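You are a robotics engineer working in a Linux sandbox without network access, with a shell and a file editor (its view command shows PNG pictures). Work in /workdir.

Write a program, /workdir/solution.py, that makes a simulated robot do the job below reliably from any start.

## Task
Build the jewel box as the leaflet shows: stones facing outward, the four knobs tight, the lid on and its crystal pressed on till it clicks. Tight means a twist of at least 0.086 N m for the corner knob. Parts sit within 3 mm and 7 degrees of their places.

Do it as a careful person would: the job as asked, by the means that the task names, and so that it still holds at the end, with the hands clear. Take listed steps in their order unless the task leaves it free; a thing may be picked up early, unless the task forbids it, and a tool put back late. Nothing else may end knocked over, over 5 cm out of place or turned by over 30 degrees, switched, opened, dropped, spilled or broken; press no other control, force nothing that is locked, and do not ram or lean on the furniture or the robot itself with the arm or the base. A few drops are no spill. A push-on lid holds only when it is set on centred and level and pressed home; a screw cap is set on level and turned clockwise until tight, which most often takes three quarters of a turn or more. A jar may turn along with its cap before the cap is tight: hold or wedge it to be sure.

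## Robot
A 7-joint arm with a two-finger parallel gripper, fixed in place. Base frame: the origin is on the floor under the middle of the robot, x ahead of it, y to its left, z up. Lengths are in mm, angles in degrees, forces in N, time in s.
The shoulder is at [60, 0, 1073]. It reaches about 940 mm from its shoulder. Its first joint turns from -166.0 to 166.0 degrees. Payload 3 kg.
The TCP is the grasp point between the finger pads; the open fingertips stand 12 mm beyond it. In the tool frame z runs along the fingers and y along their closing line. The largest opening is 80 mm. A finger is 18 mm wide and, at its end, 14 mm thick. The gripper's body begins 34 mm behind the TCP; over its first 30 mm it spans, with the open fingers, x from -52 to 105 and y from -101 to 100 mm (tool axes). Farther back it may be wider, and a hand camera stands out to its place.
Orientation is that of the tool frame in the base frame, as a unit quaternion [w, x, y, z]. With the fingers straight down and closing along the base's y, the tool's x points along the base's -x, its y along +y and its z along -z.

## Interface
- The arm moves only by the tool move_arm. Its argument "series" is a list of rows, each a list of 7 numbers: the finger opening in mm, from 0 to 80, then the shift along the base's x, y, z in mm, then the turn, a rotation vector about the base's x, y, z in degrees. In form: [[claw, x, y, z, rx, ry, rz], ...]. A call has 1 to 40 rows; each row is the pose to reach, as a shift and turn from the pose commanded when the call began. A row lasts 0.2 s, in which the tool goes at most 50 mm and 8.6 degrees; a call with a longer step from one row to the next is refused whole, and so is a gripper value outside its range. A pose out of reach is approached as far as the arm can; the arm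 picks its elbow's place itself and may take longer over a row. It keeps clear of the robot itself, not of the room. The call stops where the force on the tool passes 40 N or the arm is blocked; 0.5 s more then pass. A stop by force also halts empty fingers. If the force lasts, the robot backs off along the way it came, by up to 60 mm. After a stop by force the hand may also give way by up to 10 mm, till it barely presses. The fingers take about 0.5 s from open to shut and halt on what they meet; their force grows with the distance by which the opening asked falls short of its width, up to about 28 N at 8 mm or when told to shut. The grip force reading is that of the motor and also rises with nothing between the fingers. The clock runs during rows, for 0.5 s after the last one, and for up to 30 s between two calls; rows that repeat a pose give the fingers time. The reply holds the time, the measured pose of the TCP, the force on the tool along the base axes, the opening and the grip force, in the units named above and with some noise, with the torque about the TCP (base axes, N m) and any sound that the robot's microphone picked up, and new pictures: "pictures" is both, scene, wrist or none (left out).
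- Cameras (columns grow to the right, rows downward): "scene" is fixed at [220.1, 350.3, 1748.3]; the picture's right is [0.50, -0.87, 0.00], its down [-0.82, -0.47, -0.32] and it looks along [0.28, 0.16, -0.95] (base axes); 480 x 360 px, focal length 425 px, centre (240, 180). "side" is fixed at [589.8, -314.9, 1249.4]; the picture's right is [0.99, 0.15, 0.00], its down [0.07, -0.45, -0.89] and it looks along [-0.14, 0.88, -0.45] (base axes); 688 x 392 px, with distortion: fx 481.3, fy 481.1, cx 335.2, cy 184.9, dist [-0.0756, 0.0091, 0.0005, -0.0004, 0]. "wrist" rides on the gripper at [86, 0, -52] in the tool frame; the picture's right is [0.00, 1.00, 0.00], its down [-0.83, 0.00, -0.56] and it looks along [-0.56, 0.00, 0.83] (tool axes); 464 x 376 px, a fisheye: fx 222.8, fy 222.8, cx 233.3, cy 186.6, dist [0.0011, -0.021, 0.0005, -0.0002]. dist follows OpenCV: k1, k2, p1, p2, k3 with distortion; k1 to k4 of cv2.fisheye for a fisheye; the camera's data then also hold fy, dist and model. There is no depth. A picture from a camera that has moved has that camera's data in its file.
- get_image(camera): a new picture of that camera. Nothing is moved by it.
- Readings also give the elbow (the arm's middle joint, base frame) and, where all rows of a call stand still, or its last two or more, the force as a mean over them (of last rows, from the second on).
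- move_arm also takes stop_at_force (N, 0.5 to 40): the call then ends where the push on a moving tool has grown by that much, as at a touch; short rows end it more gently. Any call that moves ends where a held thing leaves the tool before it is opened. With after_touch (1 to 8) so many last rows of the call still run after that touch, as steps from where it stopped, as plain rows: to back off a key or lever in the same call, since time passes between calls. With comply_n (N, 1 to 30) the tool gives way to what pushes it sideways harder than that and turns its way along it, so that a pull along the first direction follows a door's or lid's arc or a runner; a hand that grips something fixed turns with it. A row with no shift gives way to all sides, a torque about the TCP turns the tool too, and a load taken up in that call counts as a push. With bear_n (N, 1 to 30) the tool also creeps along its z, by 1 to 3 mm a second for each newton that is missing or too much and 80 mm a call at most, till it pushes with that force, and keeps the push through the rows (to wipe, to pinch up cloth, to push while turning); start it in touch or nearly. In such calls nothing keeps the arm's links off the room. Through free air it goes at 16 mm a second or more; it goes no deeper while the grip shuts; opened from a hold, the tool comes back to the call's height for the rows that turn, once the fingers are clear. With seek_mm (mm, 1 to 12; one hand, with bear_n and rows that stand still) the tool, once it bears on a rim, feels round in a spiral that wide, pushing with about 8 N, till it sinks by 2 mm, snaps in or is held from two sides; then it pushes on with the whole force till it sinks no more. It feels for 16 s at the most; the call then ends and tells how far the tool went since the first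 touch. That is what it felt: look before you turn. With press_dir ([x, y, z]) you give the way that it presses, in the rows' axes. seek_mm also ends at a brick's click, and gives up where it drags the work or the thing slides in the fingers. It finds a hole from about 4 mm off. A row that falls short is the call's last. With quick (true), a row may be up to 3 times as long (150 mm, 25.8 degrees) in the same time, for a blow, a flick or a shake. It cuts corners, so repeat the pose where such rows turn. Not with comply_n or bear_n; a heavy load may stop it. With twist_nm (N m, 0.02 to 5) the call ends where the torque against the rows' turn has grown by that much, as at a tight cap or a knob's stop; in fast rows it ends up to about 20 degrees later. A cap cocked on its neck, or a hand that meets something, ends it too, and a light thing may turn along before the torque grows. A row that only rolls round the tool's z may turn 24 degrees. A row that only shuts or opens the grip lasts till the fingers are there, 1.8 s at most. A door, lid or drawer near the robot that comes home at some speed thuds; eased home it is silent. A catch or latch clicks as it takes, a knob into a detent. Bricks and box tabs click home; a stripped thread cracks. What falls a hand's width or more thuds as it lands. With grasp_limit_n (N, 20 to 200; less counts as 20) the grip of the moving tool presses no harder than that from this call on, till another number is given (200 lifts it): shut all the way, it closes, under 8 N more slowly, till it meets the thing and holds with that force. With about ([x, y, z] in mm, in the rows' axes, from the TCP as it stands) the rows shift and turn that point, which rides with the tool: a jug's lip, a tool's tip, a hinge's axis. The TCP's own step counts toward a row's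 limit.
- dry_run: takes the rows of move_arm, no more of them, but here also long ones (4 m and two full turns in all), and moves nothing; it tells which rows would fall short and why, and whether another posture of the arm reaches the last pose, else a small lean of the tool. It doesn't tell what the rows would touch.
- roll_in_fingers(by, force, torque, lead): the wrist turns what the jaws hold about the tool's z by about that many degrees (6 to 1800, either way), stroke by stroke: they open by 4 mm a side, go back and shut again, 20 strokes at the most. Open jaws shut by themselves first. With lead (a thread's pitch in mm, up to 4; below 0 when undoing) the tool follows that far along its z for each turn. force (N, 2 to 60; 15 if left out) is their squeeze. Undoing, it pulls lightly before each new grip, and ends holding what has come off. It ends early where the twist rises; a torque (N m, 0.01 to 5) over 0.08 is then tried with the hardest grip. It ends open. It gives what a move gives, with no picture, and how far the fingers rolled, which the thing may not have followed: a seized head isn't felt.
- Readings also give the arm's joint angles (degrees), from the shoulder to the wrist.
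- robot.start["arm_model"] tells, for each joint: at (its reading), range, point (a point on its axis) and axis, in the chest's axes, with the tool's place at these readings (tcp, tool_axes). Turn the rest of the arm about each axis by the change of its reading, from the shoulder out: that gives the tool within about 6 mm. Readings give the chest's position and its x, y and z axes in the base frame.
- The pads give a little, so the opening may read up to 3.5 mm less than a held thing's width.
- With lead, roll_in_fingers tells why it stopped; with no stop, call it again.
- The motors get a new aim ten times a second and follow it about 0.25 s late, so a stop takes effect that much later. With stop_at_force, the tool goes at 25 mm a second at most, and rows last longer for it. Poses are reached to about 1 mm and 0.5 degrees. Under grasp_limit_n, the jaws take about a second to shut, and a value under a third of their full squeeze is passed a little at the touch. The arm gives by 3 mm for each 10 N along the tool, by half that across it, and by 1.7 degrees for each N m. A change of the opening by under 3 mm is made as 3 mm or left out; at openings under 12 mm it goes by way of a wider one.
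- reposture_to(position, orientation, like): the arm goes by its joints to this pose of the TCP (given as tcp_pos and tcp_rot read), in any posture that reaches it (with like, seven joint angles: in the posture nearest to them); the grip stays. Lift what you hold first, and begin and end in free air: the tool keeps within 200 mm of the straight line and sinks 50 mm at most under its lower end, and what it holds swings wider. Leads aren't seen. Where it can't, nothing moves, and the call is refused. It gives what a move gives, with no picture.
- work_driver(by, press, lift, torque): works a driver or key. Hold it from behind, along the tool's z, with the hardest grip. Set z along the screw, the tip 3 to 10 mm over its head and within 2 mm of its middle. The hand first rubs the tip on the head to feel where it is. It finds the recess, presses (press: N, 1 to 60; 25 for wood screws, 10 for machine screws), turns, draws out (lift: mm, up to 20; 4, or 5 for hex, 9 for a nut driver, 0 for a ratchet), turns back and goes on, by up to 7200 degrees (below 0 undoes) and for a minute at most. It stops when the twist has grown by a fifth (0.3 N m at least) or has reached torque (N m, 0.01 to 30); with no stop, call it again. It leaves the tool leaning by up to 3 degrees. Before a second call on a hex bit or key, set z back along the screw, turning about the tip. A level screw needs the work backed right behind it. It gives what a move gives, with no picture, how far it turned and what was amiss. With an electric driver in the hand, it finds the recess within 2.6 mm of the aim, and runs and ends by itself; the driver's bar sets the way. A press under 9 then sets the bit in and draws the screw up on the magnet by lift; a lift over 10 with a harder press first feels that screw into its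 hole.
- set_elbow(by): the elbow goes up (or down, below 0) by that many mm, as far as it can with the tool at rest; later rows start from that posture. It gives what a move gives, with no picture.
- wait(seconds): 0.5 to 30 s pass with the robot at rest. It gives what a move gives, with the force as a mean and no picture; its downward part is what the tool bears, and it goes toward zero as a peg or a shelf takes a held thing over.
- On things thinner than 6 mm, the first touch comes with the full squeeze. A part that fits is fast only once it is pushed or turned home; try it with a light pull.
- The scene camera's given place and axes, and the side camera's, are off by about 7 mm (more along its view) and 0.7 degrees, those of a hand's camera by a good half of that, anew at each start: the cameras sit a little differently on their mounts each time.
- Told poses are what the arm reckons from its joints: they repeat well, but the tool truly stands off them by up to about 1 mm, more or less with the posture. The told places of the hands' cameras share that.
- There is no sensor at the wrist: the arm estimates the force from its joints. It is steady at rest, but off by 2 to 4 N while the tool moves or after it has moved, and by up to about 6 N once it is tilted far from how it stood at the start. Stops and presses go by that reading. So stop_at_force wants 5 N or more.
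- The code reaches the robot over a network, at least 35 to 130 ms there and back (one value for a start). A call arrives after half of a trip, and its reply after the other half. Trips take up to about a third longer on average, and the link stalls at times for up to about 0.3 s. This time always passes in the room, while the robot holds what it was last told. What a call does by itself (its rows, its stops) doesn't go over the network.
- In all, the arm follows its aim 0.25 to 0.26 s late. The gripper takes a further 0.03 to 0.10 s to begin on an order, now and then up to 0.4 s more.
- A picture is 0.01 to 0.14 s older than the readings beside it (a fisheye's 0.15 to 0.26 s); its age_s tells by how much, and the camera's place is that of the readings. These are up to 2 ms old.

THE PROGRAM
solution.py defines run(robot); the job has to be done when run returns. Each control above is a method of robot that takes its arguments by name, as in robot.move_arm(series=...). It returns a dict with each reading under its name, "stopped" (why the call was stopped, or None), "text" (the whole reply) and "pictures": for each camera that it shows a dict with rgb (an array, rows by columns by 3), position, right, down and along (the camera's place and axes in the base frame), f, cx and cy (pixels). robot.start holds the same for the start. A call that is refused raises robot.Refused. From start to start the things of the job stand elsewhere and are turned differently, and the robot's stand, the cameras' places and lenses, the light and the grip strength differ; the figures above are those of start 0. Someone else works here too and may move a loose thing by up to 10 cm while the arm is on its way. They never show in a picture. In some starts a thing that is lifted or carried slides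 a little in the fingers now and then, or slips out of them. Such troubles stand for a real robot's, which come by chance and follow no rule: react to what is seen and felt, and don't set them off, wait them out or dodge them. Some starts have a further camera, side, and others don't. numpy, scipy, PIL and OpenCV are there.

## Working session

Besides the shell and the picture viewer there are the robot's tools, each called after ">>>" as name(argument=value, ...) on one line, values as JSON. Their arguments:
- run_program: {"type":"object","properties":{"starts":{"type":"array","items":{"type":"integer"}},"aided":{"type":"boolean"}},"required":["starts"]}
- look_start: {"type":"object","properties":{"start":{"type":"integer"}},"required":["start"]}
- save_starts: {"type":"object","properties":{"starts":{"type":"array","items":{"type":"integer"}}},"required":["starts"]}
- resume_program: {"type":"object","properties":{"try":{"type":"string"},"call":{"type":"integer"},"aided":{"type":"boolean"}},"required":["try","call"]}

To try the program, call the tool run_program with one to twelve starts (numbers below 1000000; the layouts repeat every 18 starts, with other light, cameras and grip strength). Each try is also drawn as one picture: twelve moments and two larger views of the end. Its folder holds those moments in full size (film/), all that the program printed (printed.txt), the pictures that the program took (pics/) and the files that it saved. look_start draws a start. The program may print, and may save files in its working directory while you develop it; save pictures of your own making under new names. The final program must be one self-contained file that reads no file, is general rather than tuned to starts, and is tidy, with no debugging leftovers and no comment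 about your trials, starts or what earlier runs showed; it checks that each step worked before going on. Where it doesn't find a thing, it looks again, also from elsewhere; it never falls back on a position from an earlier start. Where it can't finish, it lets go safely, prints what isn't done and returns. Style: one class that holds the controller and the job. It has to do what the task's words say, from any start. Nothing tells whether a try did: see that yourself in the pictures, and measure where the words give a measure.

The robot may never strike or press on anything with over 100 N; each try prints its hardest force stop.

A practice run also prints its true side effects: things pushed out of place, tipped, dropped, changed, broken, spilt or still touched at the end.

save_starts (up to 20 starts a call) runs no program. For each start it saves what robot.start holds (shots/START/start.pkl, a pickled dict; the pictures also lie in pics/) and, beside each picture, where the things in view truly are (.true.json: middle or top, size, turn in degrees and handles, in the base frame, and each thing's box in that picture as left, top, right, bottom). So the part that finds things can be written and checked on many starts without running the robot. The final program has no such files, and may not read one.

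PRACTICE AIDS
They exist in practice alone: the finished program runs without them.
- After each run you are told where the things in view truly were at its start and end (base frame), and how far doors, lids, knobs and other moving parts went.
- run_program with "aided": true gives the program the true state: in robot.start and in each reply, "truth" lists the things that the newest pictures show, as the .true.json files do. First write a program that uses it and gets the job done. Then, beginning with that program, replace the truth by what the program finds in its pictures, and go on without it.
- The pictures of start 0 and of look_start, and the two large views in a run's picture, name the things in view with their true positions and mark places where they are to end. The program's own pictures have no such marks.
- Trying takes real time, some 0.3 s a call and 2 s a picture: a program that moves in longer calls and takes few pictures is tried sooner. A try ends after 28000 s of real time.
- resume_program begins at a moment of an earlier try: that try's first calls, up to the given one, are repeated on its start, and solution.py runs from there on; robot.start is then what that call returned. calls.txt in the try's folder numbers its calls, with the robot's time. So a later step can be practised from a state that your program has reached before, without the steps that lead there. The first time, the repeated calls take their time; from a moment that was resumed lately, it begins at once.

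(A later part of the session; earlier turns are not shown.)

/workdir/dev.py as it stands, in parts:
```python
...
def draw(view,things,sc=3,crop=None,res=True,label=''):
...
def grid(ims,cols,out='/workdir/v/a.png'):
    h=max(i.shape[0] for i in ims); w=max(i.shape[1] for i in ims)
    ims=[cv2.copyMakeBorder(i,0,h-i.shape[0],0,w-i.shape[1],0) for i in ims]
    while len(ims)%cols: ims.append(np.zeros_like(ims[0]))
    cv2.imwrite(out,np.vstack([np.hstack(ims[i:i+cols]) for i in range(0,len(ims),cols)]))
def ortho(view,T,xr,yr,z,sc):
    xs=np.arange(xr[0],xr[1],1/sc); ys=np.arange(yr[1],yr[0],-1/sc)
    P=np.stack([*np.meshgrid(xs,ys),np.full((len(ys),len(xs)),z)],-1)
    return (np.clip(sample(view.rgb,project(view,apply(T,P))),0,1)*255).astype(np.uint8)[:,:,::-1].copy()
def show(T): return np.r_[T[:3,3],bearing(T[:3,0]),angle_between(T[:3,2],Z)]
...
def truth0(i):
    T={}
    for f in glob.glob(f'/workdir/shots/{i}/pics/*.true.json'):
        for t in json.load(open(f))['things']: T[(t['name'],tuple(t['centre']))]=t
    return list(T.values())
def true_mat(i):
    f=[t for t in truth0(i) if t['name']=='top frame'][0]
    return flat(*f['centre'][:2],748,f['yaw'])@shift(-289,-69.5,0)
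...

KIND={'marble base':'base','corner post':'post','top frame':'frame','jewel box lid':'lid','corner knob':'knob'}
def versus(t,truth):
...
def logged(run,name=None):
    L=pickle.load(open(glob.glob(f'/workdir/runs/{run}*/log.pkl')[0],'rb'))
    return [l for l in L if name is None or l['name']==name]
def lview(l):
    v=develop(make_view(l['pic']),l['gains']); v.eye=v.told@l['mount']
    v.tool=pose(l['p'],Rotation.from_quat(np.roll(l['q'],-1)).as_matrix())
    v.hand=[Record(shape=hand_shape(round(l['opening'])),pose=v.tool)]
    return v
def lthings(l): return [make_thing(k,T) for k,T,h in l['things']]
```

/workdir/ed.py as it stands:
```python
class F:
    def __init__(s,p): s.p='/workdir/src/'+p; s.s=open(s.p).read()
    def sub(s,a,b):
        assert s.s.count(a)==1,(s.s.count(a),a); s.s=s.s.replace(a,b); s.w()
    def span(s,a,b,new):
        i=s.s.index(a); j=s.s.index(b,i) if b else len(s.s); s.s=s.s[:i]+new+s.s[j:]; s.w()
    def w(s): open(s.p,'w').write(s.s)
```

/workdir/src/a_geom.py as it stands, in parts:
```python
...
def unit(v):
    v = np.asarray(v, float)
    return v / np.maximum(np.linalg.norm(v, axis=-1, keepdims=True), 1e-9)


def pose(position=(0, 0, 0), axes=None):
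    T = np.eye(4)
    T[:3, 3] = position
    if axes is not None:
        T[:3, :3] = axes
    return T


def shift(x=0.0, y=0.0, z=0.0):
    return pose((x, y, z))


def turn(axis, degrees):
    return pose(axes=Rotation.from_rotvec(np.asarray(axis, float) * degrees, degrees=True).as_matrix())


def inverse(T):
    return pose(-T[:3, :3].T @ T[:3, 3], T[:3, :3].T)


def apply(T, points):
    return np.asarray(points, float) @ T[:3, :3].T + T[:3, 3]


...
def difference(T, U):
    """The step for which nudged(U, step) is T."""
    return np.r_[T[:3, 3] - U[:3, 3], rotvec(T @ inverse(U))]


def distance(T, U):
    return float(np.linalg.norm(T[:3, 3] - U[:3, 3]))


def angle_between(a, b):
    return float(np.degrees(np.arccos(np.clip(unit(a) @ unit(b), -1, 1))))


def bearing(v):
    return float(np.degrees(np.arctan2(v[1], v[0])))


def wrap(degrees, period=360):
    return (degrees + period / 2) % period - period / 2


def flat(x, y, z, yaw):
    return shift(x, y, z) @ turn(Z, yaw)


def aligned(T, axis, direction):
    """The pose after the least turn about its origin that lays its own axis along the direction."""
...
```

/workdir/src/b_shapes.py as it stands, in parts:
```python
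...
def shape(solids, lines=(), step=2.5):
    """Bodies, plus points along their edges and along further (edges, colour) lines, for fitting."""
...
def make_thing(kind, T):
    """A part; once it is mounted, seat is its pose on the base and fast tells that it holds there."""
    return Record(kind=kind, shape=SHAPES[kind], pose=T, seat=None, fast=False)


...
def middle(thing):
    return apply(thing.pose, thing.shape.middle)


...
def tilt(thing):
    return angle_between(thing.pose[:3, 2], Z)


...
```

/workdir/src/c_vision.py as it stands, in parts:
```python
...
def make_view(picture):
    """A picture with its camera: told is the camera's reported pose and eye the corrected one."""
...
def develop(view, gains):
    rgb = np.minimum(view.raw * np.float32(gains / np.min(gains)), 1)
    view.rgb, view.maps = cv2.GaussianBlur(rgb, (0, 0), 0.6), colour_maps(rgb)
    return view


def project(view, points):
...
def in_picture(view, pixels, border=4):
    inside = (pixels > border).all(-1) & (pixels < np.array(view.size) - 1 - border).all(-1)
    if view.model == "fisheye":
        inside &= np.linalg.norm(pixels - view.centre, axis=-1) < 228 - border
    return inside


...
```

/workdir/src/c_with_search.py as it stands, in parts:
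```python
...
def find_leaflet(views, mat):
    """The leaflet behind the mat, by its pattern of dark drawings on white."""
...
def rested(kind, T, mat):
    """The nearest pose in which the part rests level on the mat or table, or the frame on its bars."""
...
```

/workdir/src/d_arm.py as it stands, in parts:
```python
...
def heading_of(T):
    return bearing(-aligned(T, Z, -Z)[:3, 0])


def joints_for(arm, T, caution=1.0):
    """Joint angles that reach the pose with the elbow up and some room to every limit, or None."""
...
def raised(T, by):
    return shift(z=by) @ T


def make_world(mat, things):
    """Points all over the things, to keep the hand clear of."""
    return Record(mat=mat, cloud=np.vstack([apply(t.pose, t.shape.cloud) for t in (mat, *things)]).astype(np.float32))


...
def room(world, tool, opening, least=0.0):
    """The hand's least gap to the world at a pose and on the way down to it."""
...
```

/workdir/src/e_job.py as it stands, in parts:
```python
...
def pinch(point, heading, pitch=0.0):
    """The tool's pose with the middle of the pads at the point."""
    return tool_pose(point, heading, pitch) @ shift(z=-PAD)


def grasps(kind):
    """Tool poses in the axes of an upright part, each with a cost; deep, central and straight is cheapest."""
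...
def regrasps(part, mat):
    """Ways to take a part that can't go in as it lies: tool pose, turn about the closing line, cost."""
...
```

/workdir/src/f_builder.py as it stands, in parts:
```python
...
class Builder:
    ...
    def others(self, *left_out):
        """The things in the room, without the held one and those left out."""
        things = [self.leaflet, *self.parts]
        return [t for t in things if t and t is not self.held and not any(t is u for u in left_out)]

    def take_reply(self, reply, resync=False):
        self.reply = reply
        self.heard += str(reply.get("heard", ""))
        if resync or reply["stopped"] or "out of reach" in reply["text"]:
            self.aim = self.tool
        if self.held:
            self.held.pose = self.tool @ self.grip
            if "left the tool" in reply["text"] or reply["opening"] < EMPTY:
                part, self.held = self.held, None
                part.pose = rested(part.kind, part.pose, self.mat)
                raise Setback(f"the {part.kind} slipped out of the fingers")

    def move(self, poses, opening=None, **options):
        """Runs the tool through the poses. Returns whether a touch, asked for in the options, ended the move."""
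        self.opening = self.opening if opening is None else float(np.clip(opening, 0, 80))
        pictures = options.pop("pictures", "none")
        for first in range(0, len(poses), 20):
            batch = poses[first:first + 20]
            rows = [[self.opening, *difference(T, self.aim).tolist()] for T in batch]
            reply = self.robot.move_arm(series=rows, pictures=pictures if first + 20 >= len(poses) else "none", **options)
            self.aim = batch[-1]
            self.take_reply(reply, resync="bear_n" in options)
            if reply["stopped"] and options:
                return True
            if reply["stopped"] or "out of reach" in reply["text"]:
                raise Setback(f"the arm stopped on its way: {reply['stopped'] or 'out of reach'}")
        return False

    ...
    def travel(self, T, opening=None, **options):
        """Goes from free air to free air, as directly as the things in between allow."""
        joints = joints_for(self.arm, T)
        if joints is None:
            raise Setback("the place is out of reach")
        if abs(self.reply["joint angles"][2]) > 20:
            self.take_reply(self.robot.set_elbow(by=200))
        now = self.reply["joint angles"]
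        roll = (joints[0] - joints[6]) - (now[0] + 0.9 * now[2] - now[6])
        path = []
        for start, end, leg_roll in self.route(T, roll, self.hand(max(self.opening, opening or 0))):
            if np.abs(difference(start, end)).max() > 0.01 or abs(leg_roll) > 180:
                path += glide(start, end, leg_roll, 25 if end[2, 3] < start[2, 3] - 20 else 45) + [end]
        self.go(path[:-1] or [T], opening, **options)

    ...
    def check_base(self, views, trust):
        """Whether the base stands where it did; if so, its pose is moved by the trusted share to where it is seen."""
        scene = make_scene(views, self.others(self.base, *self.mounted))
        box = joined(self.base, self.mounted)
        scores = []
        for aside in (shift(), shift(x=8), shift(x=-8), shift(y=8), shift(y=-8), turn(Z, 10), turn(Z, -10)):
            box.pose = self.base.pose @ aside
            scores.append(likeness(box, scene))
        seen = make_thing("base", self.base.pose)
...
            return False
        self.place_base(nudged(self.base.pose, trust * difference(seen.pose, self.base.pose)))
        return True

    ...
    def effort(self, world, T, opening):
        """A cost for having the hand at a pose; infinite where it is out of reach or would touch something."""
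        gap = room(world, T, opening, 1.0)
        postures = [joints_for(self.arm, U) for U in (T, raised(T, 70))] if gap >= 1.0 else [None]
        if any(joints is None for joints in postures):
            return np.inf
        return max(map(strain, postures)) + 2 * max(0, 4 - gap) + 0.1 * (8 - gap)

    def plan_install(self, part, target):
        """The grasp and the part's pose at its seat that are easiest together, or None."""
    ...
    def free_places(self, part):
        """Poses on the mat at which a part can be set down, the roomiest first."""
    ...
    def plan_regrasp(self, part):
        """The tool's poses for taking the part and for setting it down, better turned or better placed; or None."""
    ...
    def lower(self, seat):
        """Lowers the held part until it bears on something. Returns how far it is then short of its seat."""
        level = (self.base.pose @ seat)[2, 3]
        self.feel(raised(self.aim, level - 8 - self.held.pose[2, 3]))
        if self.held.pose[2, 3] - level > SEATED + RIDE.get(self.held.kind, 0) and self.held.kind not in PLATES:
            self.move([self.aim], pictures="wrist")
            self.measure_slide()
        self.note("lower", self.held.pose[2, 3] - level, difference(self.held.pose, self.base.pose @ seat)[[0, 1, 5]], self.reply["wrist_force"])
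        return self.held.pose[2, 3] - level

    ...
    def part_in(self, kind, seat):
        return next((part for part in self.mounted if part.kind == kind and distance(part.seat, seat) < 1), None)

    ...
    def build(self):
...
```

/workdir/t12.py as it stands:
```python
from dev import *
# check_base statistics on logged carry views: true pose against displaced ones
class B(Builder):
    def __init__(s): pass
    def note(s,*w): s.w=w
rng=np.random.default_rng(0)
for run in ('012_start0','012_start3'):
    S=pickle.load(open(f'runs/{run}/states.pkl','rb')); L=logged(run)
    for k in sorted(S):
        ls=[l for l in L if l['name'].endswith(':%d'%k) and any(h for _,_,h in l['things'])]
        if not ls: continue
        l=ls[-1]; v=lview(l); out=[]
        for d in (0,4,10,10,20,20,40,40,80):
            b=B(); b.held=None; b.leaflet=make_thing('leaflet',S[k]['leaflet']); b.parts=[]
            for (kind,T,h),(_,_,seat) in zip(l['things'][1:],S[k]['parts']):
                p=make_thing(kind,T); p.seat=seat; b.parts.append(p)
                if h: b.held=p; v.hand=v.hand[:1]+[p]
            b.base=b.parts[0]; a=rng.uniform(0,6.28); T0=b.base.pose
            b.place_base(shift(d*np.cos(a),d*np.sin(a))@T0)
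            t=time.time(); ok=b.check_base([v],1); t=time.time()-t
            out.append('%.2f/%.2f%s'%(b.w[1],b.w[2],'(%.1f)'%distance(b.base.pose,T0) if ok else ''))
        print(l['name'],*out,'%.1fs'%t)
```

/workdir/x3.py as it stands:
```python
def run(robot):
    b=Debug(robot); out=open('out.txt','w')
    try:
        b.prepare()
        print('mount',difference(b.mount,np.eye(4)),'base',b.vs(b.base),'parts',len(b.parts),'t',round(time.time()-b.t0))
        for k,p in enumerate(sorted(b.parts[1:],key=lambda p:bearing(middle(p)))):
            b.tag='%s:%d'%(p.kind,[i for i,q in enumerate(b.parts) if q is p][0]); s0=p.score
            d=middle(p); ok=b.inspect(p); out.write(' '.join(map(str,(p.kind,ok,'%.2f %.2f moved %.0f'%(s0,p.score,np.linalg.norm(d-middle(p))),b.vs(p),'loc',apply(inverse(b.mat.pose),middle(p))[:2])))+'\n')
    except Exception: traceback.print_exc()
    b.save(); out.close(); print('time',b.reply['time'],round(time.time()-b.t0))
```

```bash
cd /workdir && python - <<'EOF'
from ed import F
f=F('f_builder.py')
f.sub('''        fit(seen, views, self.others(self.base), (2, 2, 0.01, 0.01, 0.01, 1), (5, 3, 2, 2))
        self.note("base", scores[0], max(scores[1:]), difference(seen.pose, self.base.pose)[[0, 1, 5]])
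        if scores[0] < max(0.3, *scores[1:]) or distance(seen.pose, self.base.pose) > 3:
''','''        edges = fit(seen, views, self.others(self.base), (2, 2, 0.01, 0.01, 0.01, 1), (5, 3, 2, 2))
        self.note("base", scores[0], max(scores[1:]), edges, difference(seen.pose, self.base.pose)[[0, 1, 5]])
        if scores[0] < max(0.28, max(scores) - 0.03) or edges < 0.17 or distance(seen.pose, self.base.pose) > 3:
''')
EOF
python t12.py | grep -E "\(([4-9]|[1-9][0-9])\.|^[a-z ]+:[0-9]+ [0-9.]+/[0-9.]+ " | cut -c1-170
cat > dbg.py <<'EOF'


import pickle, time, traceback
np.set_printoptions(precision=1, suppress=True, linewidth=200)
KIND={'marble base':'base','corner post':'post','top frame':'frame','jewel box lid':'lid','corner knob':'knob'}
class Debug(Builder):
    def __init__(self, robot):
        super().__init__(robot); self.log=[]; self.tag='start'; self.truth=robot.start.get('truth') or []; self.t0=time.time(); self.states=[]; self.fresh=True
    def take_reply(self, reply, resync=False):
        if reply.get('truth'): self.truth=reply['truth']
        if reply.get('heard') or (reply['stopped'] and 'as was asked' not in reply['stopped'] and 'twist' not in reply['stopped']) or 'out of reach' in reply['text']:
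            self.reply=reply; self.note('!!',reply['stopped'],reply.get('heard'),reply['tcp_pos'],reply['wrist_force'],reply['joint angles'],[l for l in reply['text'].split('\n') if 'reach' in l])
        super().take_reply(reply, resync)
    def view(self):
        v=super().view(); l=self.reply
        self.log.append(dict(name=self.tag,time=l['time'],pic=dict(l['pictures']['wrist']),p=l['tcp_pos'],q=l['tcp_rot'],j=l['joint angles'],opening=l['opening'],truth=l.get('truth'),mount=self.mount,gains=self.gains,
            mat=self.mat.pose.copy(),things=[(t.kind,t.pose.copy(),t is self.held) for t in [self.leaflet,*self.parts]],seats=[None]+[t.seat for t in self.parts]))
        return v
    def vs(self,t):
        c=[u for u in self.truth if KIND.get(u['name'],u['name'])==t.kind and np.linalg.norm(middle(t)-u['centre'])<40]
        if not c: return 'at %s tilt %.0f'%(middle(t),tilt(t))
        u=min(c,key=lambda u:np.linalg.norm(middle(t)-u['centre']))
        return '%s yaw %.1f tilt %.0f/%d'%(middle(t)-u['centre'],wrap(bearing(t.pose[:3,0])-u['yaw'],180 if t.kind in('base','frame','lid') else 360),tilt(t),u['tilt'])
    def remeasure(self,part,views):
        old=part.pose; ok=super().remeasure(part,views)
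        self.note('seen',part.kind,ok,getattr(part,'score',0),'moved %.0f'%np.linalg.norm(middle(part)-apply(old,part.shape.middle)),self.vs(part))
        return ok
    def take_stock(self,n):
        self.note('STOCK',n); super().take_stock(n); self.note('stock',[p.kind for p in self.parts if p.seat is None])
    def find_base(self):
        self.note('FINDBASE'); super().find_base()
    def prepare(self):
        if not self.fresh: return
        super().prepare()
        self.note('mount',difference(self.mount,np.eye(4)),'base',self.vs(self.base),'parts',len(self.parts),'t',round(time.time()-self.t0))
    def mount_part(self,kind,seat):
        k=[i for i,(a,b) in enumerate(STEPS) if b is seat][0]
        p=self.part_in(kind,seat)
        if not self.fresh and p and p.fast and k<self.first: return
        self.tag='%s:%d'%(kind,k); self.note('==',self.tag,'t',round(time.time()-self.t0)); self.states.append(dict(self.state(),step=k))
        super().mount_part(kind,seat)
    def note(self,*words):
        f=lambda w: '%.2f'%w if isinstance(w,(float,np.floating)) else str(np.array(w) if isinstance(w,list) else w).replace('\n',' | ')
        extra=' TRUE '+self.vs(self.held) if self.held and words[0] in ('grip','lower') and self.truth else ''
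        print('%4.0f'%self.reply['time'],*map(f,words),extra,file=OUT,flush=True)
    def state(self):
        return dict(time=self.reply['time'],arm=self.arm,aim=self.aim,opening=self.opening,mount=self.mount,gains=self.gains,mat=self.mat.pose.copy(),leaflet=self.leaflet.pose,
            parts=[(p.kind,p.pose.copy(),p.seat,p.fast) for p in self.parts])
    def restore(self,s):
        for k in ('arm','aim','opening','mount','gains'): setattr(self,k,s[k])
        self.mat=make_thing('mat',s['mat']); self.leaflet=make_thing('leaflet',s['leaflet']); self.parts=[]
        for k,T,seat,*fast in s['parts']: p=make_thing(k,T); p.seat=seat; p.fast=fast[0] if fast else seat is not None; self.parts.append(p)
        self.base=self.parts[0]; self.fresh=False; self.first=s['step']
    def resume(self):
        if self.robot.start['time']>0:
            S=pickle.load(open('/workdir/resume.pkl','rb'))
            if isinstance(S,dict): S=[dict(s,step=k) for k,s in S.items()]
            self.restore(min(S,key=lambda s:abs(s['time']-self.robot.start['time'])))
    def finish(self):
        pickle.dump(self.states,open('states.pkl','wb')); pickle.dump(self.log,open('log.pkl','wb'))
        print('time',self.reply['time'],round(time.time()-self.t0))
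OUT=open('out.txt','w')
EOF
cat > x5.py <<'EOF'
def run(robot):
    b=Debug(robot)
    try: b.resume(); b.build()
    except Exception: traceback.print_exc(file=OUT); print('CRASH')
    b.finish()
EOF
cat > t13.py <<'EOF'
from dev import *
# offline planning for every layout from the true poses
class B(Builder):
    def note(s,*w): s.w=w
def truth_pose(u,kind):
    T=flat(*u['centre'],u['yaw'])
    if u['tilt']>20: T=T@turn(Y,u['tilt'])
    return T@shift(*-SHAPES[kind].middle)
for s in map(int,sys.argv[1:]):
    st=pickle.load(open(f'shots/{s}/start.pkl','rb')); b=B(Record(start=st)); b.mat=make_thing('mat',true_mat(s))
    v=[develop(make_view(st['pictures']['scene']),np.ones(3))]; b.leaflet=find_leaflet(v,b.mat)[0]
    b.parts=[make_thing(k,truth_pose(u,k)) for u in truth0(s) for k in [KIND.get(u['name'],u['name'])]]
    b.base=[p for p in b.parts if p.kind=='base'][0]; out=[]; t0=time.time()
    for kind,seat in STEPS:
        c=[p for p in b.parts if p.kind==kind and p.seat is None]
        if not c: continue
        p=min(c,key=lambda p:(tilt(p)>20,distance(p.pose,b.base.pose)))
        plan=b.plan_install(p,b.base.pose@seat) if tilt(p)<20 else None
        if plan: 
            if b.w[1]>6: out.append('%s %.0f'%(kind,b.w[1]))
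        else:
            b.plan_regrasp(p); out.append('%s R(%.0f) %.0f sw %s'%(kind,tilt(p),b.w[1],b.w[3] and round(b.w[3])))
        p.seat=seat; p.pose=b.base.pose@seat
    print(s,'; '.join(out),'| %.0fs'%(time.time()-t0),flush=True)
EOF
(python t13.py 0 1 2 3 4 5 6 7 8 > v/p1.txt 2>&1 &  python t13.py 9 10 11 12 13 14 15 16 17 > v/p2.txt 2>&1; wait); cat v/p1.txt v/p2.txt
```

```text
post:1 0.92/0.77(0.4) 0.78/0.81 0.64/0.75 0.68/0.85 0.51/0.64 0.50/0.59 0.35/0.42 0.35/0.34(40.4) 0.08/0.12 0.1s
0 post R(90) 4 sw 90; short panel 16; knob R(180) 15 sw -76 | 11s
1 lid 7 | 3s
2 knob R(90) 27 sw 0; knob R(90) 31 sw 0; knob R(94) 30 sw 0; lid 7 | 5s
3 knob R(0) 10 sw 0 | 3s
4 knob R(0) 7 sw 0; knob R(0) 5 sw 0; lid 6 | 12s
5 post R(90) 4 sw -90; knob R(0) inf sw None; lid 6 | 3s
6 knob R(0) 8 sw 0; knob R(0) 9 sw 0; lid 6 | 4s
7 post R(90) 29 sw 0; short panel R(0) inf sw None; knob R(0) 7 sw 0; knob R(117) 26 sw 0 | 9s
8 knob 10; knob R(90) 31 sw 0; knob R(90) 12 sw -76; lid 11 | 4s
9 post R(90) inf sw None; knob R(90) 28 sw 0 | 4s
10 knob 7; knob R(50) 11 sw 47 | 2s
11 knob 7; lid 8 | 4s
12 knob R(0) 6 sw 0 | 8s
13 post R(90) inf sw None; knob R(0) 7 sw 0; knob R(0) 6 sw 0; lid 6 | 8s
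14 post R(90) inf sw None | 4s
15 knob R(0) 2 sw 0 | 3s
16 post 8 | 3s
17 knob R(149) 15 sw -43; lid 6 | 3s
```

```bash
cd /workdir && cat > t14.py <<'EOF'
from dev import *
def truth_pose(u,kind):
    T=flat(*u['centre'],u['yaw'])
    if u['tilt']>20: T=T@turn(Y,u['tilt'])
    return T@shift(*-SHAPES[kind].middle)
ims=[]
for s in (5,7,9,13,14,2):
    st=pickle.load(open(f'shots/{s}/start.pkl','rb')); mat=make_thing('mat',true_mat(s))
    v=develop(make_view(st['pictures']['scene']),np.ones(3)); leaf=find_leaflet([v],mat)[0]
    im=ortho(v,mat.pose,(-420,480),(-230,330),5,0.8)
    for t in [leaf]+[make_thing(k,truth_pose(u,k)) for u in truth0(s) for k in [KIND.get(u['name'],u['name'])]]:
        P=apply(inverse(mat.pose)@t.pose,t.shape.points)[:,:2]; P=np.c_[(P[:,0]+420)*.8,(330-P[:,1])*.8]
        cv2.polylines(im,[cv2.convexHull(P.astype(np.int32))],True,(0,0,255) if tilt(t)>20 else (0,255,0),1)
    cv2.putText(im,str(s),(5,20),0,.7,(0,0,255),2); ims.append(im)
    print(s,[(u['name'],apply(inverse(mat.pose),u['centre']).round(),u['yaw'],u['tilt'],u['size']) for u in truth0(s) if u['tilt']>20])
grid(ims,2)
EOF
python t14.py
```

```text
5 [('corner post', array([ 281., -178.,    2.]), -61.0, 90, [20.0, 20.0, 56.0])]
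7 [('corner post', array([290., 188.,   2.]), 85.0, 90, [20.0, 20.0, 56.0]), ('corner knob', array([ 314., -170.,    2.]), -20.0, 117, [19.0, 19.0, 20.0])]
9 [('corner post', array([401., -87.,   2.]), 43.0, 90, [20.0, 20.0, 56.0]), ('corner knob', array([ 101., -168.,    1.]), -71.0, 90, [19.0, 19.0, 20.0])]
13 [('corner post', array([ 32., 174.,   2.]), 89.0, 90, [20.0, 20.0, 56.0])]
14 [('corner post', array([ 153., -191.,    2.]), 151.0, 90, [20.0, 20.0, 56.0])]
2 [('corner knob', array([ 137., -166.,    1.]), -42.0, 90, [19.0, 19.0, 20.0]), ('corner knob', array([117., 167.,   1.]), 150.0, 90, [19.0, 19.0, 20.0]), ('corner knob', array([ 223., -163.,    1.]), -40.0, 94, [19.0, 19.0, 20.0])]
```

View /workdir/v/a.png

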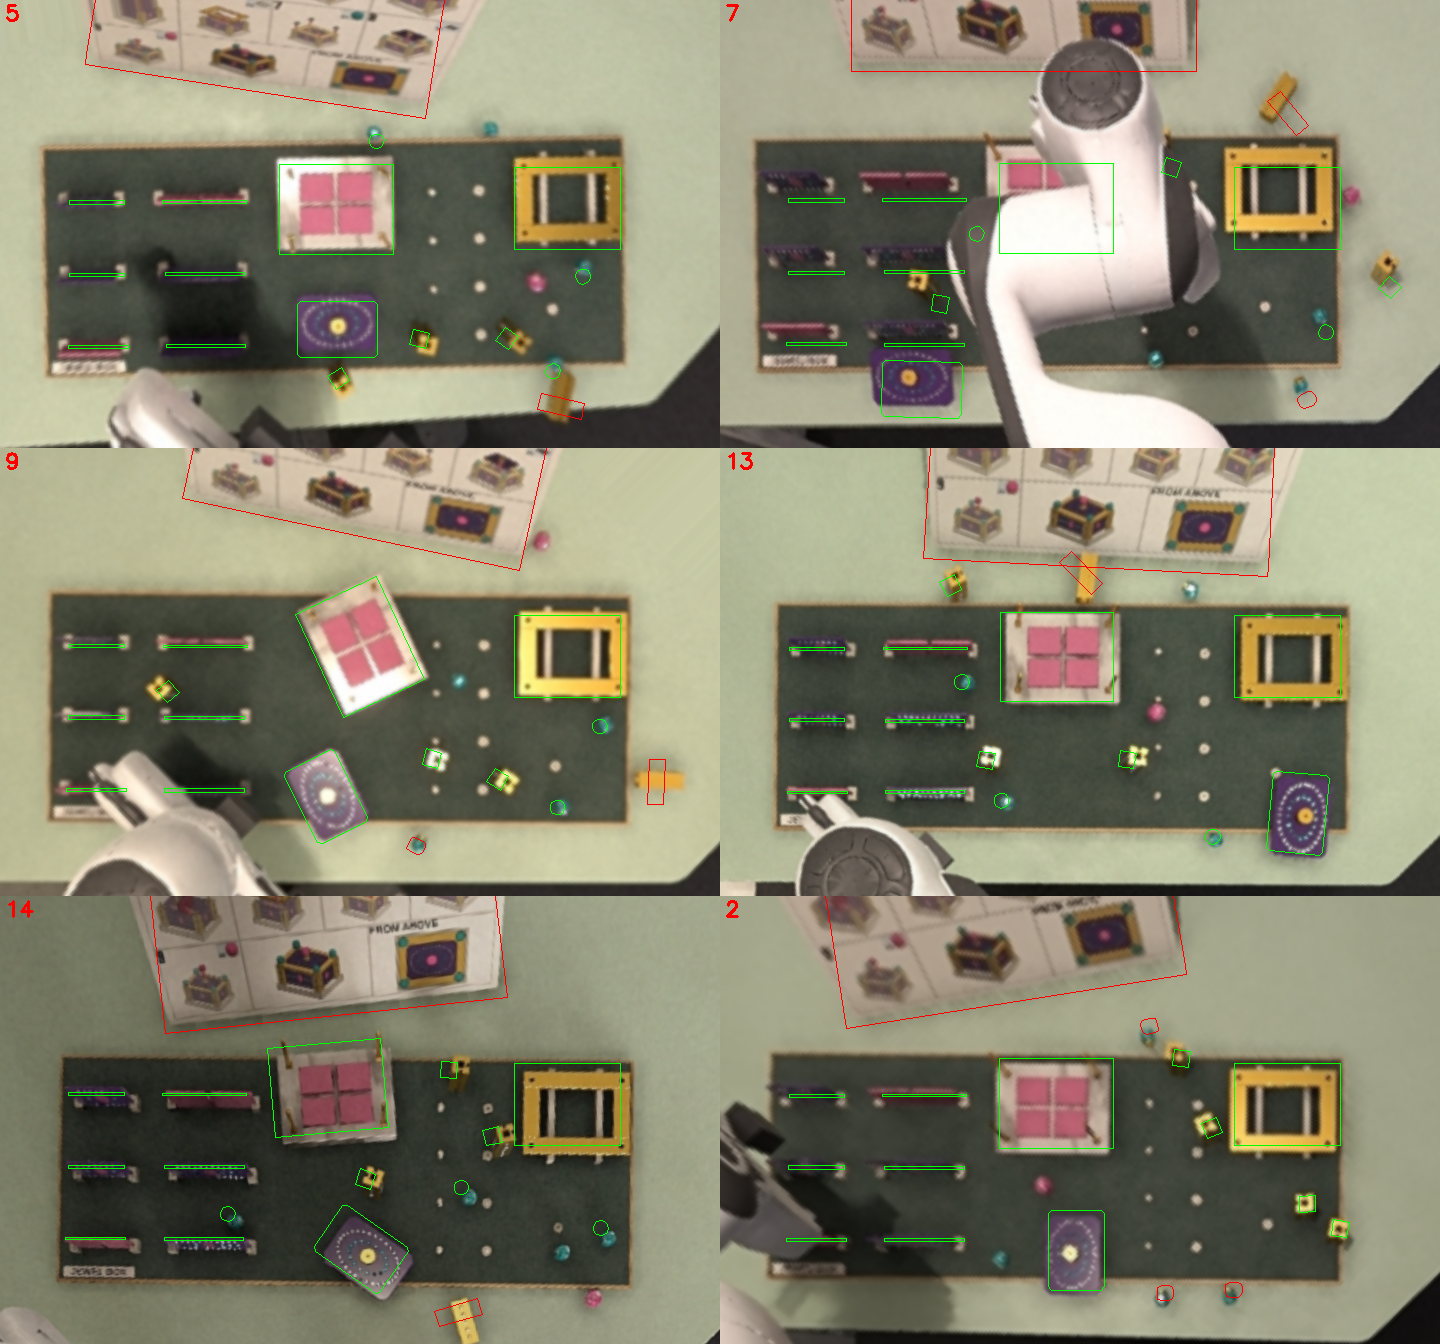

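```bash
cd /workdir && cat > t13.py <<'EOF'
from dev import *
class B(Builder):
    def note(s,*w): s.w=w
def truth_pose(u,kind,mat,s):
    T=flat(*u['centre'],u['yaw'])
    if u['tilt']>20:
        loc=apply(inverse(mat.pose),u['centre'])[:2]/MAT_SIZE; k=np.abs(loc).argmax()
        T=flat(*u['centre'],bearing(mat.pose[:3,k]*np.sign(loc[k]))+{5:-8,7:-33,13:-6,14:15}.get(s,0))@turn(Y,u['tilt'])
    return T@shift(*-SHAPES[kind].middle)
def setup(s):
    st=pickle.load(open(f'shots/{s}/start.pkl','rb')); b=B(Record(start=st)); b.mat=make_thing('mat',true_mat(s))
    v=[develop(make_view(st['pictures']['scene']),np.ones(3))]; b.leaflet=find_leaflet(v,b.mat)[0]
    b.parts=[make_thing(k,truth_pose(u,k,b.mat,s)) for u in truth0(s) for k in [KIND.get(u['name'],u['name'])]]
    b.base=[p for p in b.parts if p.kind=='base'][0]; return b
if __name__=='__main__':
  for s in map(int,sys.argv[1:]):
    b=setup(s); out=[]; t0=time.time()
    for kind,seat in STEPS:
        c=[p for p in b.parts if p.kind==kind and p.seat is None]
        if not c: continue
        p=min(c,key=lambda p:(tilt(p)>20,distance(p.pose,b.base.pose))); o=''
        for n in range(6):
            plan=b.plan_install(p,b.base.pose@seat) if tilt(p)<20 else None
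            if plan: 
                if b.w[1]>8 or o: o+=' ok %.0f'%b.w[1]
                break
            plan=b.plan_regrasp(p); o+=' R(%.0f) %.0f'%(tilt(p),b.w[1])
            if not plan: break
            p.pose=plan[1]@inverse(plan[0])@p.pose; t=tilt(p)
            if kind in GEMS: p.pose=rested(kind,p.pose,b.mat) if t<40 or t>70 else aligned(p.pose,Z,unit(p.pose[:3,2]*[1,1,0]))
            elif kind=='post' and t>150: p.pose=p.pose@shift(z=56)@turn(X,180)
        if o: out.append(kind+o)
        p.seat=seat; p.pose=b.base.pose@seat
    print(s,'; '.join(out),'| %.0fs'%(time.time()-t0),flush=True)
EOF
(python t13.py 0 1 2 3 4 5 6 7 8 > v/p1.txt 2>&1 &  python t13.py 9 10 11 12 13 14 15 16 17 > v/p2.txt 2>&1; wait); cat v/p1.txt v/p2.txt
```

```text
0 post R(90) 2 ok 1; short panel ok 16; knob R(180) 15 R(90) 15 ok 3 | 11s
1  | 3s
2 knob R(90) 27 R(90) 12 ok 3; knob R(90) 31 R(90) 12 ok 3; knob R(94) 30 R(90) 12 ok 3 | 11s
3 knob R(0) 10 ok 3 | 4s
4 knob R(0) 7 ok 3; knob R(0) 5 ok 3 | 14s
5 post R(90) 32 R(90) 4 ok 1; knob R(0) inf | 5s
6 knob R(0) 8 ok 3; knob R(0) 9 ok 3 | 7s
7 post R(90) 29 R(90) 6 ok 0; short panel R(0) inf; knob R(0) 7 ok 3; knob R(117) 7 R(90) 12 ok 3 | 14s
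8 knob ok 10; knob R(90) 31 R(90) 12 ok 3; knob R(90) 12 ok 3; lid ok 11 | 9s
9 post R(90) 3 ok 0; knob R(90) 28 R(90) 12 ok 3 | 7s
10 knob R(50) 10 ok 3 | 3s
11 lid ok 8 | 4s
12 knob R(0) 6 ok 3 | 9s
13 post R(90) inf; knob R(0) 7 ok 3; knob R(0) 6 ok 3 | 10s
14 post R(90) 32 R(90) 5 ok 0 | 5s
15 knob R(0) 2 ok 3 | 4s
16  | 3s
17 knob R(149) 14 R(90) 12 ok 3 | 5s
```

```bash
cd /workdir && cat > t15.py <<'EOF'
from dev import *
L=logged('009_start13')
print(len(L),[l['name'] for l in L][:40])
u=[u for u in truth0(13) if u['tilt']>20][0]; ims=[]
for i,l in enumerate(L):
    v=lview(l); p=project(v,np.array(u['centre'],float))
    d=np.linalg.norm(v.eye[:3,3]-u['centre'])
    if in_picture(v,p,40) and d<330 and len(ims)<6:
        th=[t for t in lthings(l) if t.kind=='leaflet']
        im=draw(v,[],sc=3,crop=(u['centre'],75),label='%d %s'%(i,l['name'])); ims.append(im)
grid(ims,3)
EOF
python t15.py
```

```text
64 ['start', 'start', 'start', 'start', 'start', 'start', 'start', 'start', 'start', 'start', 'start', 'start', 'start', 'start', 'start', 'start', 'start', 'start', 'start', 'start', 'start', 'start', 'start', 'start', 'start', 'start', 'start', 'start', 'start', 'start', 'start', 'start', 'start', 'start', 'start', 'start', 'start', 'start', 'start', 'start']
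```

View /workdir/v/a.png

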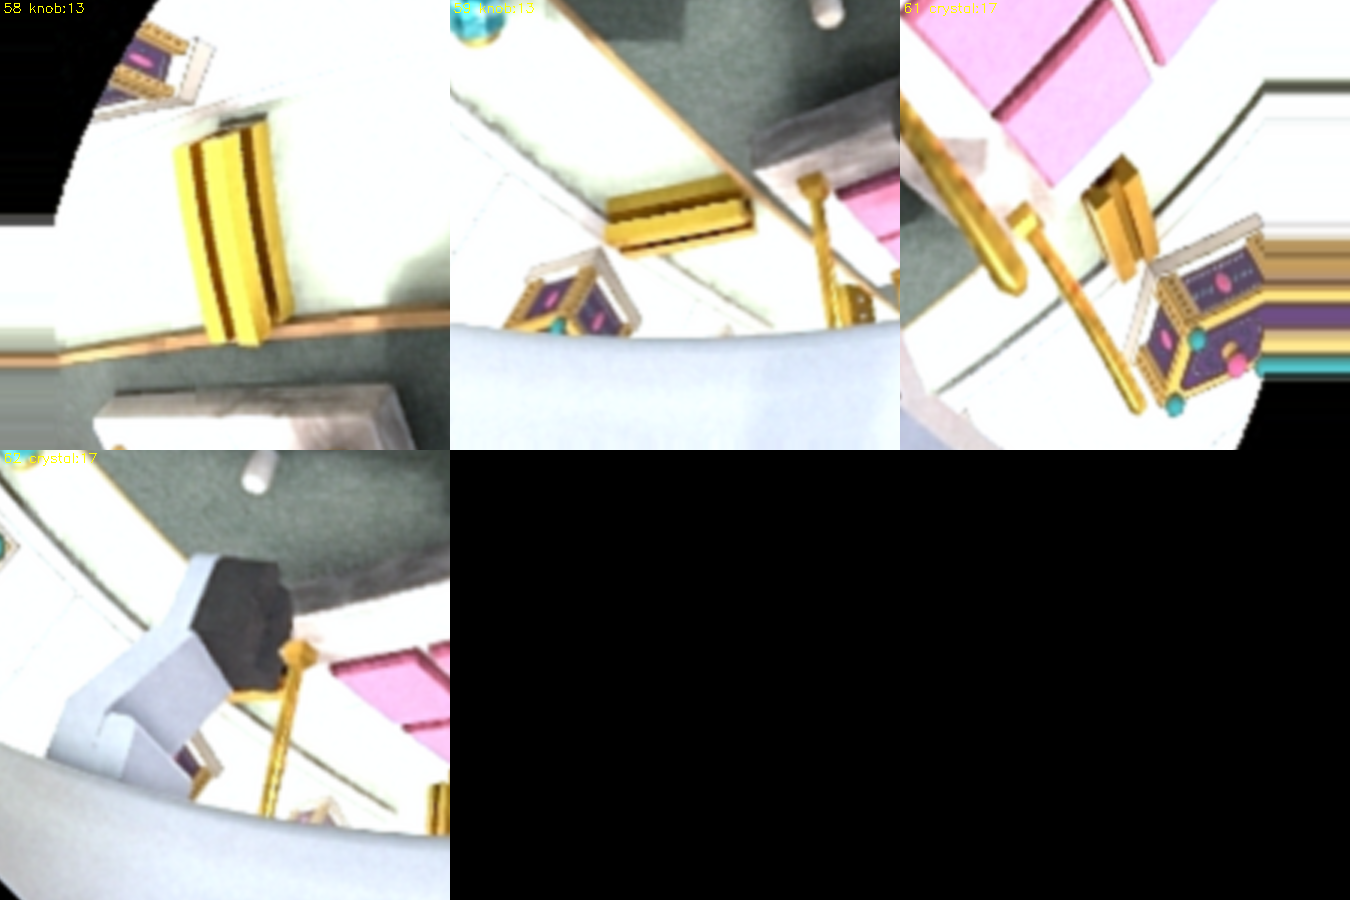

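```bash
cd /workdir && cat > t16.py <<'EOF'
from t13 import *
L=logged('009_start13'); l=L[-1]; th=lthings(l); mat=make_thing('mat',l['mat'])
leaf=th[0]; print('leaflet run',show(inverse(mat.pose)@leaf.pose))
b=setup(13); print('leaflet scene',show(inverse(b.mat.pose)@b.leaflet.pose), 'mat diff',difference(mat.pose,b.mat.pose))
views=[lview(l) for l in L[40:]]
lf,sc=find_leaflet(views,mat); print('close views',show(inverse(mat.pose)@lf.pose),sc)
for s,kind in ((13,'post'),(5,'knob')):
    b=setup(s)
    if s==13: b.leaflet=lf
    p=min([p for p in b.parts if p.kind==kind],key=lambda p:-apply(inverse(b.mat.pose),middle(p))[1]+(50 if tilt(p)<20 and kind=='post' else 0))
    print(s,apply(inverse(b.mat.pose),middle(p)),tilt(p))
    W=make_world(b.mat,b.others()); res=[]
    for T,sw,c in regrasps(p,b.mat):
        if sw==0:
            for side in (0,-10,10,-20,20):
                U=T@shift(y=side); res.append((room(W,U,WIDTHS[kind]+14+2*abs(side),-99),side,wrap(heading_of(U)-bearing(b.mat.pose[:3,0])),angle_between(U[:3,2],-Z),joints_for(b.arm,U) is not None))
    for side in (0,10,20):
        print(side,np.array(sorted([r for r in res if abs(r[1])==side],reverse=True)[:3]))
b=setup(7); p=max([p for p in b.parts if p.kind=='short panel'],key=lambda p:np.linalg.norm(p.pose[:2,3]-[60,0]))
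print(p.pose[:3,3],bearing(p.pose[:3,0]),bearing(p.pose[:3,3]-b.arm.points[0]),b.arm.limits)
for G,c in grasps('short panel'):
    T=p.pose@G; j=joints_for(b.arm,T,0.0)
    if j is not None and abs(G[2,3]-42.5)<3: print(G[:3,3],j,room(make_world(b.mat,b.others()),T,18,-99))
EOF
python t16.py
```

```text
leaflet run [ 42.15 192.31   0.84  -5.64  60.  ]
leaflet scene [ 50. 186.  -8.  -3.  60.] mat diff [ -1.95  -0.17 -12.82  -0.     0.     0.24]
close views [ 50. 198.  -8.  -3.  60.] 0.9866728708031588
13 [ 31.61 174.15   2.  ] 89.99999999999999
0 [[ 3.5   0.   84.   14.    1.  ]
 [ 3.5   0.   84.    0.    1.  ]
 [ 2.83  0.   84.   14.    1.  ]]
10 [[  3.5  10.   84.   14.    1. ]
 [  3.5  10.   84.    0.    1. ]
 [  3.5 -10.   84.    0.    1. ]]
20 [[ 3.5  20.   84.   14.    1.  ]
 [ 3.06 20.   84.    0.    1.  ]
 [ 0.65 20.   84.   14.    1.  ]]
5 [ 50.94 153.32   2.  ] 0.0
0 [[ -0.14   0.    93.    14.     1.  ]
 [ -0.73   0.    78.    14.     1.  ]
 [ -1.79   0.   108.    14.     1.  ]]
10 [[ -0.14  10.    93.    14.     1.  ]
 [ -0.14 -10.    93.    14.     1.  ]
 [ -0.52  10.    78.    14.     1.  ]]
20 [[ -0.02  20.    93.    14.     1.  ]
 [ -0.03 -20.    93.    14.     1.  ]
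 [ -0.52  20.    78.    14.     1.  ]]
[173.  845.  748.5] -45.00000000000001 82.37816515717063 [[-164.  164.]
 [ -99.   99.]
 [-164.  164.]
 [   6.  174.]
 [-164.  164.]
 [ -33.  179.]
 [-209.  119.]]
[ 1.75  0.   42.03] [ 78.29  82.58   0.    30.61  31.25  53.54 107.35] 6.393596649169922
[ 1.75 -0.   42.03] [ 78.24  83.12   0.    29.65  31.13  53.95 -72.45] -9.675811767578125
[17.75  0.   42.03] [ 77.68  75.32   0.    43.56  33.81  49.06 102.83] 6.99997615814209
[17.75 -0.   42.03] [ 77.64  75.52   0.    43.22  33.77  49.23 -77.11] -10.02581787109375
```

```bash
cd /workdir && cat > t16.py <<'EOF'
from t13 import *
b=setup(7); p=max([p for p in b.parts if p.kind=='short panel'],key=lambda p:np.linalg.norm(p.pose[:2,3]-[60,0]))
for q in b.parts:
    if q.kind in('post','long panel') or q.kind=='short panel' and q is not p: q.pose=q.pose@shift(z=500)
W=make_world(b.mat,b.others())
for x in (0,16,24):
  for pitch in (20,30,40,47):
    for depth in (16,11):
      for h in (0,180):
        G=pinch((x,0,55-depth),h,pitch); T=p.pose@G; j=joints_for(b.arm,T,0.0)
        if j is not None and room(W,T,18,-99)>0: print(x,pitch,depth,h,j,joints_for(b.arm,raised(T,70),0),'%.1f'%room(W,T,18,-99),b.effort(W,T,18))
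print(b.free_places(p)); print(b.plan_regrasp(p),b.w)
EOF
python t16.py
```

```text
0 30 16 0 [ 78.29  82.58   0.    30.61  31.25  53.54 107.35] [ 78.32  69.73   0.    43.9   31.42  53.18 107.09] 6.4 inf
0 30 11 0 [ 78.32  81.05   0.    32.65  31.45  53.1  107.05] [ 78.3   69.14   0.    44.26  31.33  53.39 107.23] 7.0 inf
0 40 16 0 [77.73 76.62  0.   43.3  47.77 46.84 93.  ] [77.59 66.46  0.   51.83 46.68 48.05 94.52] 3.1 5.128754835440756
0 40 11 0 [77.73 75.74  0.   44.2  47.77 46.84 92.99] [77.58 65.87  0.   52.19 46.53 48.22 94.73] 6.9 2.790408777273126
0 47 16 0 [77.12 75.64  0.   46.32 58.93 46.24 83.69] [76.99 65.65  0.   54.6  57.57 47.25 85.6 ] 1.0 8.83064529625138
0 47 11 0 [77.12 74.81  0.   47.12 58.91 46.26 83.72] [76.97 65.05  0.   54.98 57.4  47.38 85.83] 4.7 2.4118698218247516
16 30 16 0 [ 77.68  75.32   0.    43.56  33.81  49.06 102.83] [ 77.52  65.78   0.    50.86  32.81  51.01 104.29] 7.0 inf
16 30 11 0 [ 77.67  74.49   0.    44.37  33.8   49.08 102.85] [ 77.51  65.24   0.    51.13  32.69  51.25 104.46] 7.0 inf
16 40 11 0 [76.9  72.17  0.   50.38 49.68 45.65 89.61] [76.7  62.95  0.   57.2  47.95 47.36 91.97] 3.1 4.237439732820009
24 20 16 0 [ 78.03  80.62   0.    31.77  19.75  57.91 113.89] [ 78.01  69.1    0.    42.67  19.62  58.53 114.11] 7.0 inf
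24 20 11 0 [ 78.05  79.32   0.    33.43  19.82  57.58 113.76] [ 77.99  68.57   0.    42.9   19.56  58.81 114.21] 7.0 inf
24 30 16 0 [ 77.29  73.28   0.    47.21  34.67  47.93 101.25] [ 77.11  64.06   0.    53.9   33.45  50.1  102.96] 6.6 2.7950321592862646
24 30 11 0 [ 77.28  72.51   0.    47.9   34.62  48.   101.31] [ 77.09  63.54   0.    54.12  33.32  50.36 103.16] 7.0 2.6872072167157763
24 40 11 0 [76.45 70.7   0.   52.93 50.49 45.25 88.12] [76.24 61.73  0.   59.26 48.55 47.09 90.74] 2.1 5.946947929274892
[array([[  0.71,   0.71,   0.  , 109.65],
       [ -0.71,   0.71,   0.  , 781.92],
       [  0.  ,   0.  ,   1.  , 748.  ],
       [  0.  ,   0.  ,   0.  ,   1.  ]])]
None ('regrasp', inf, 0.0, None)
```

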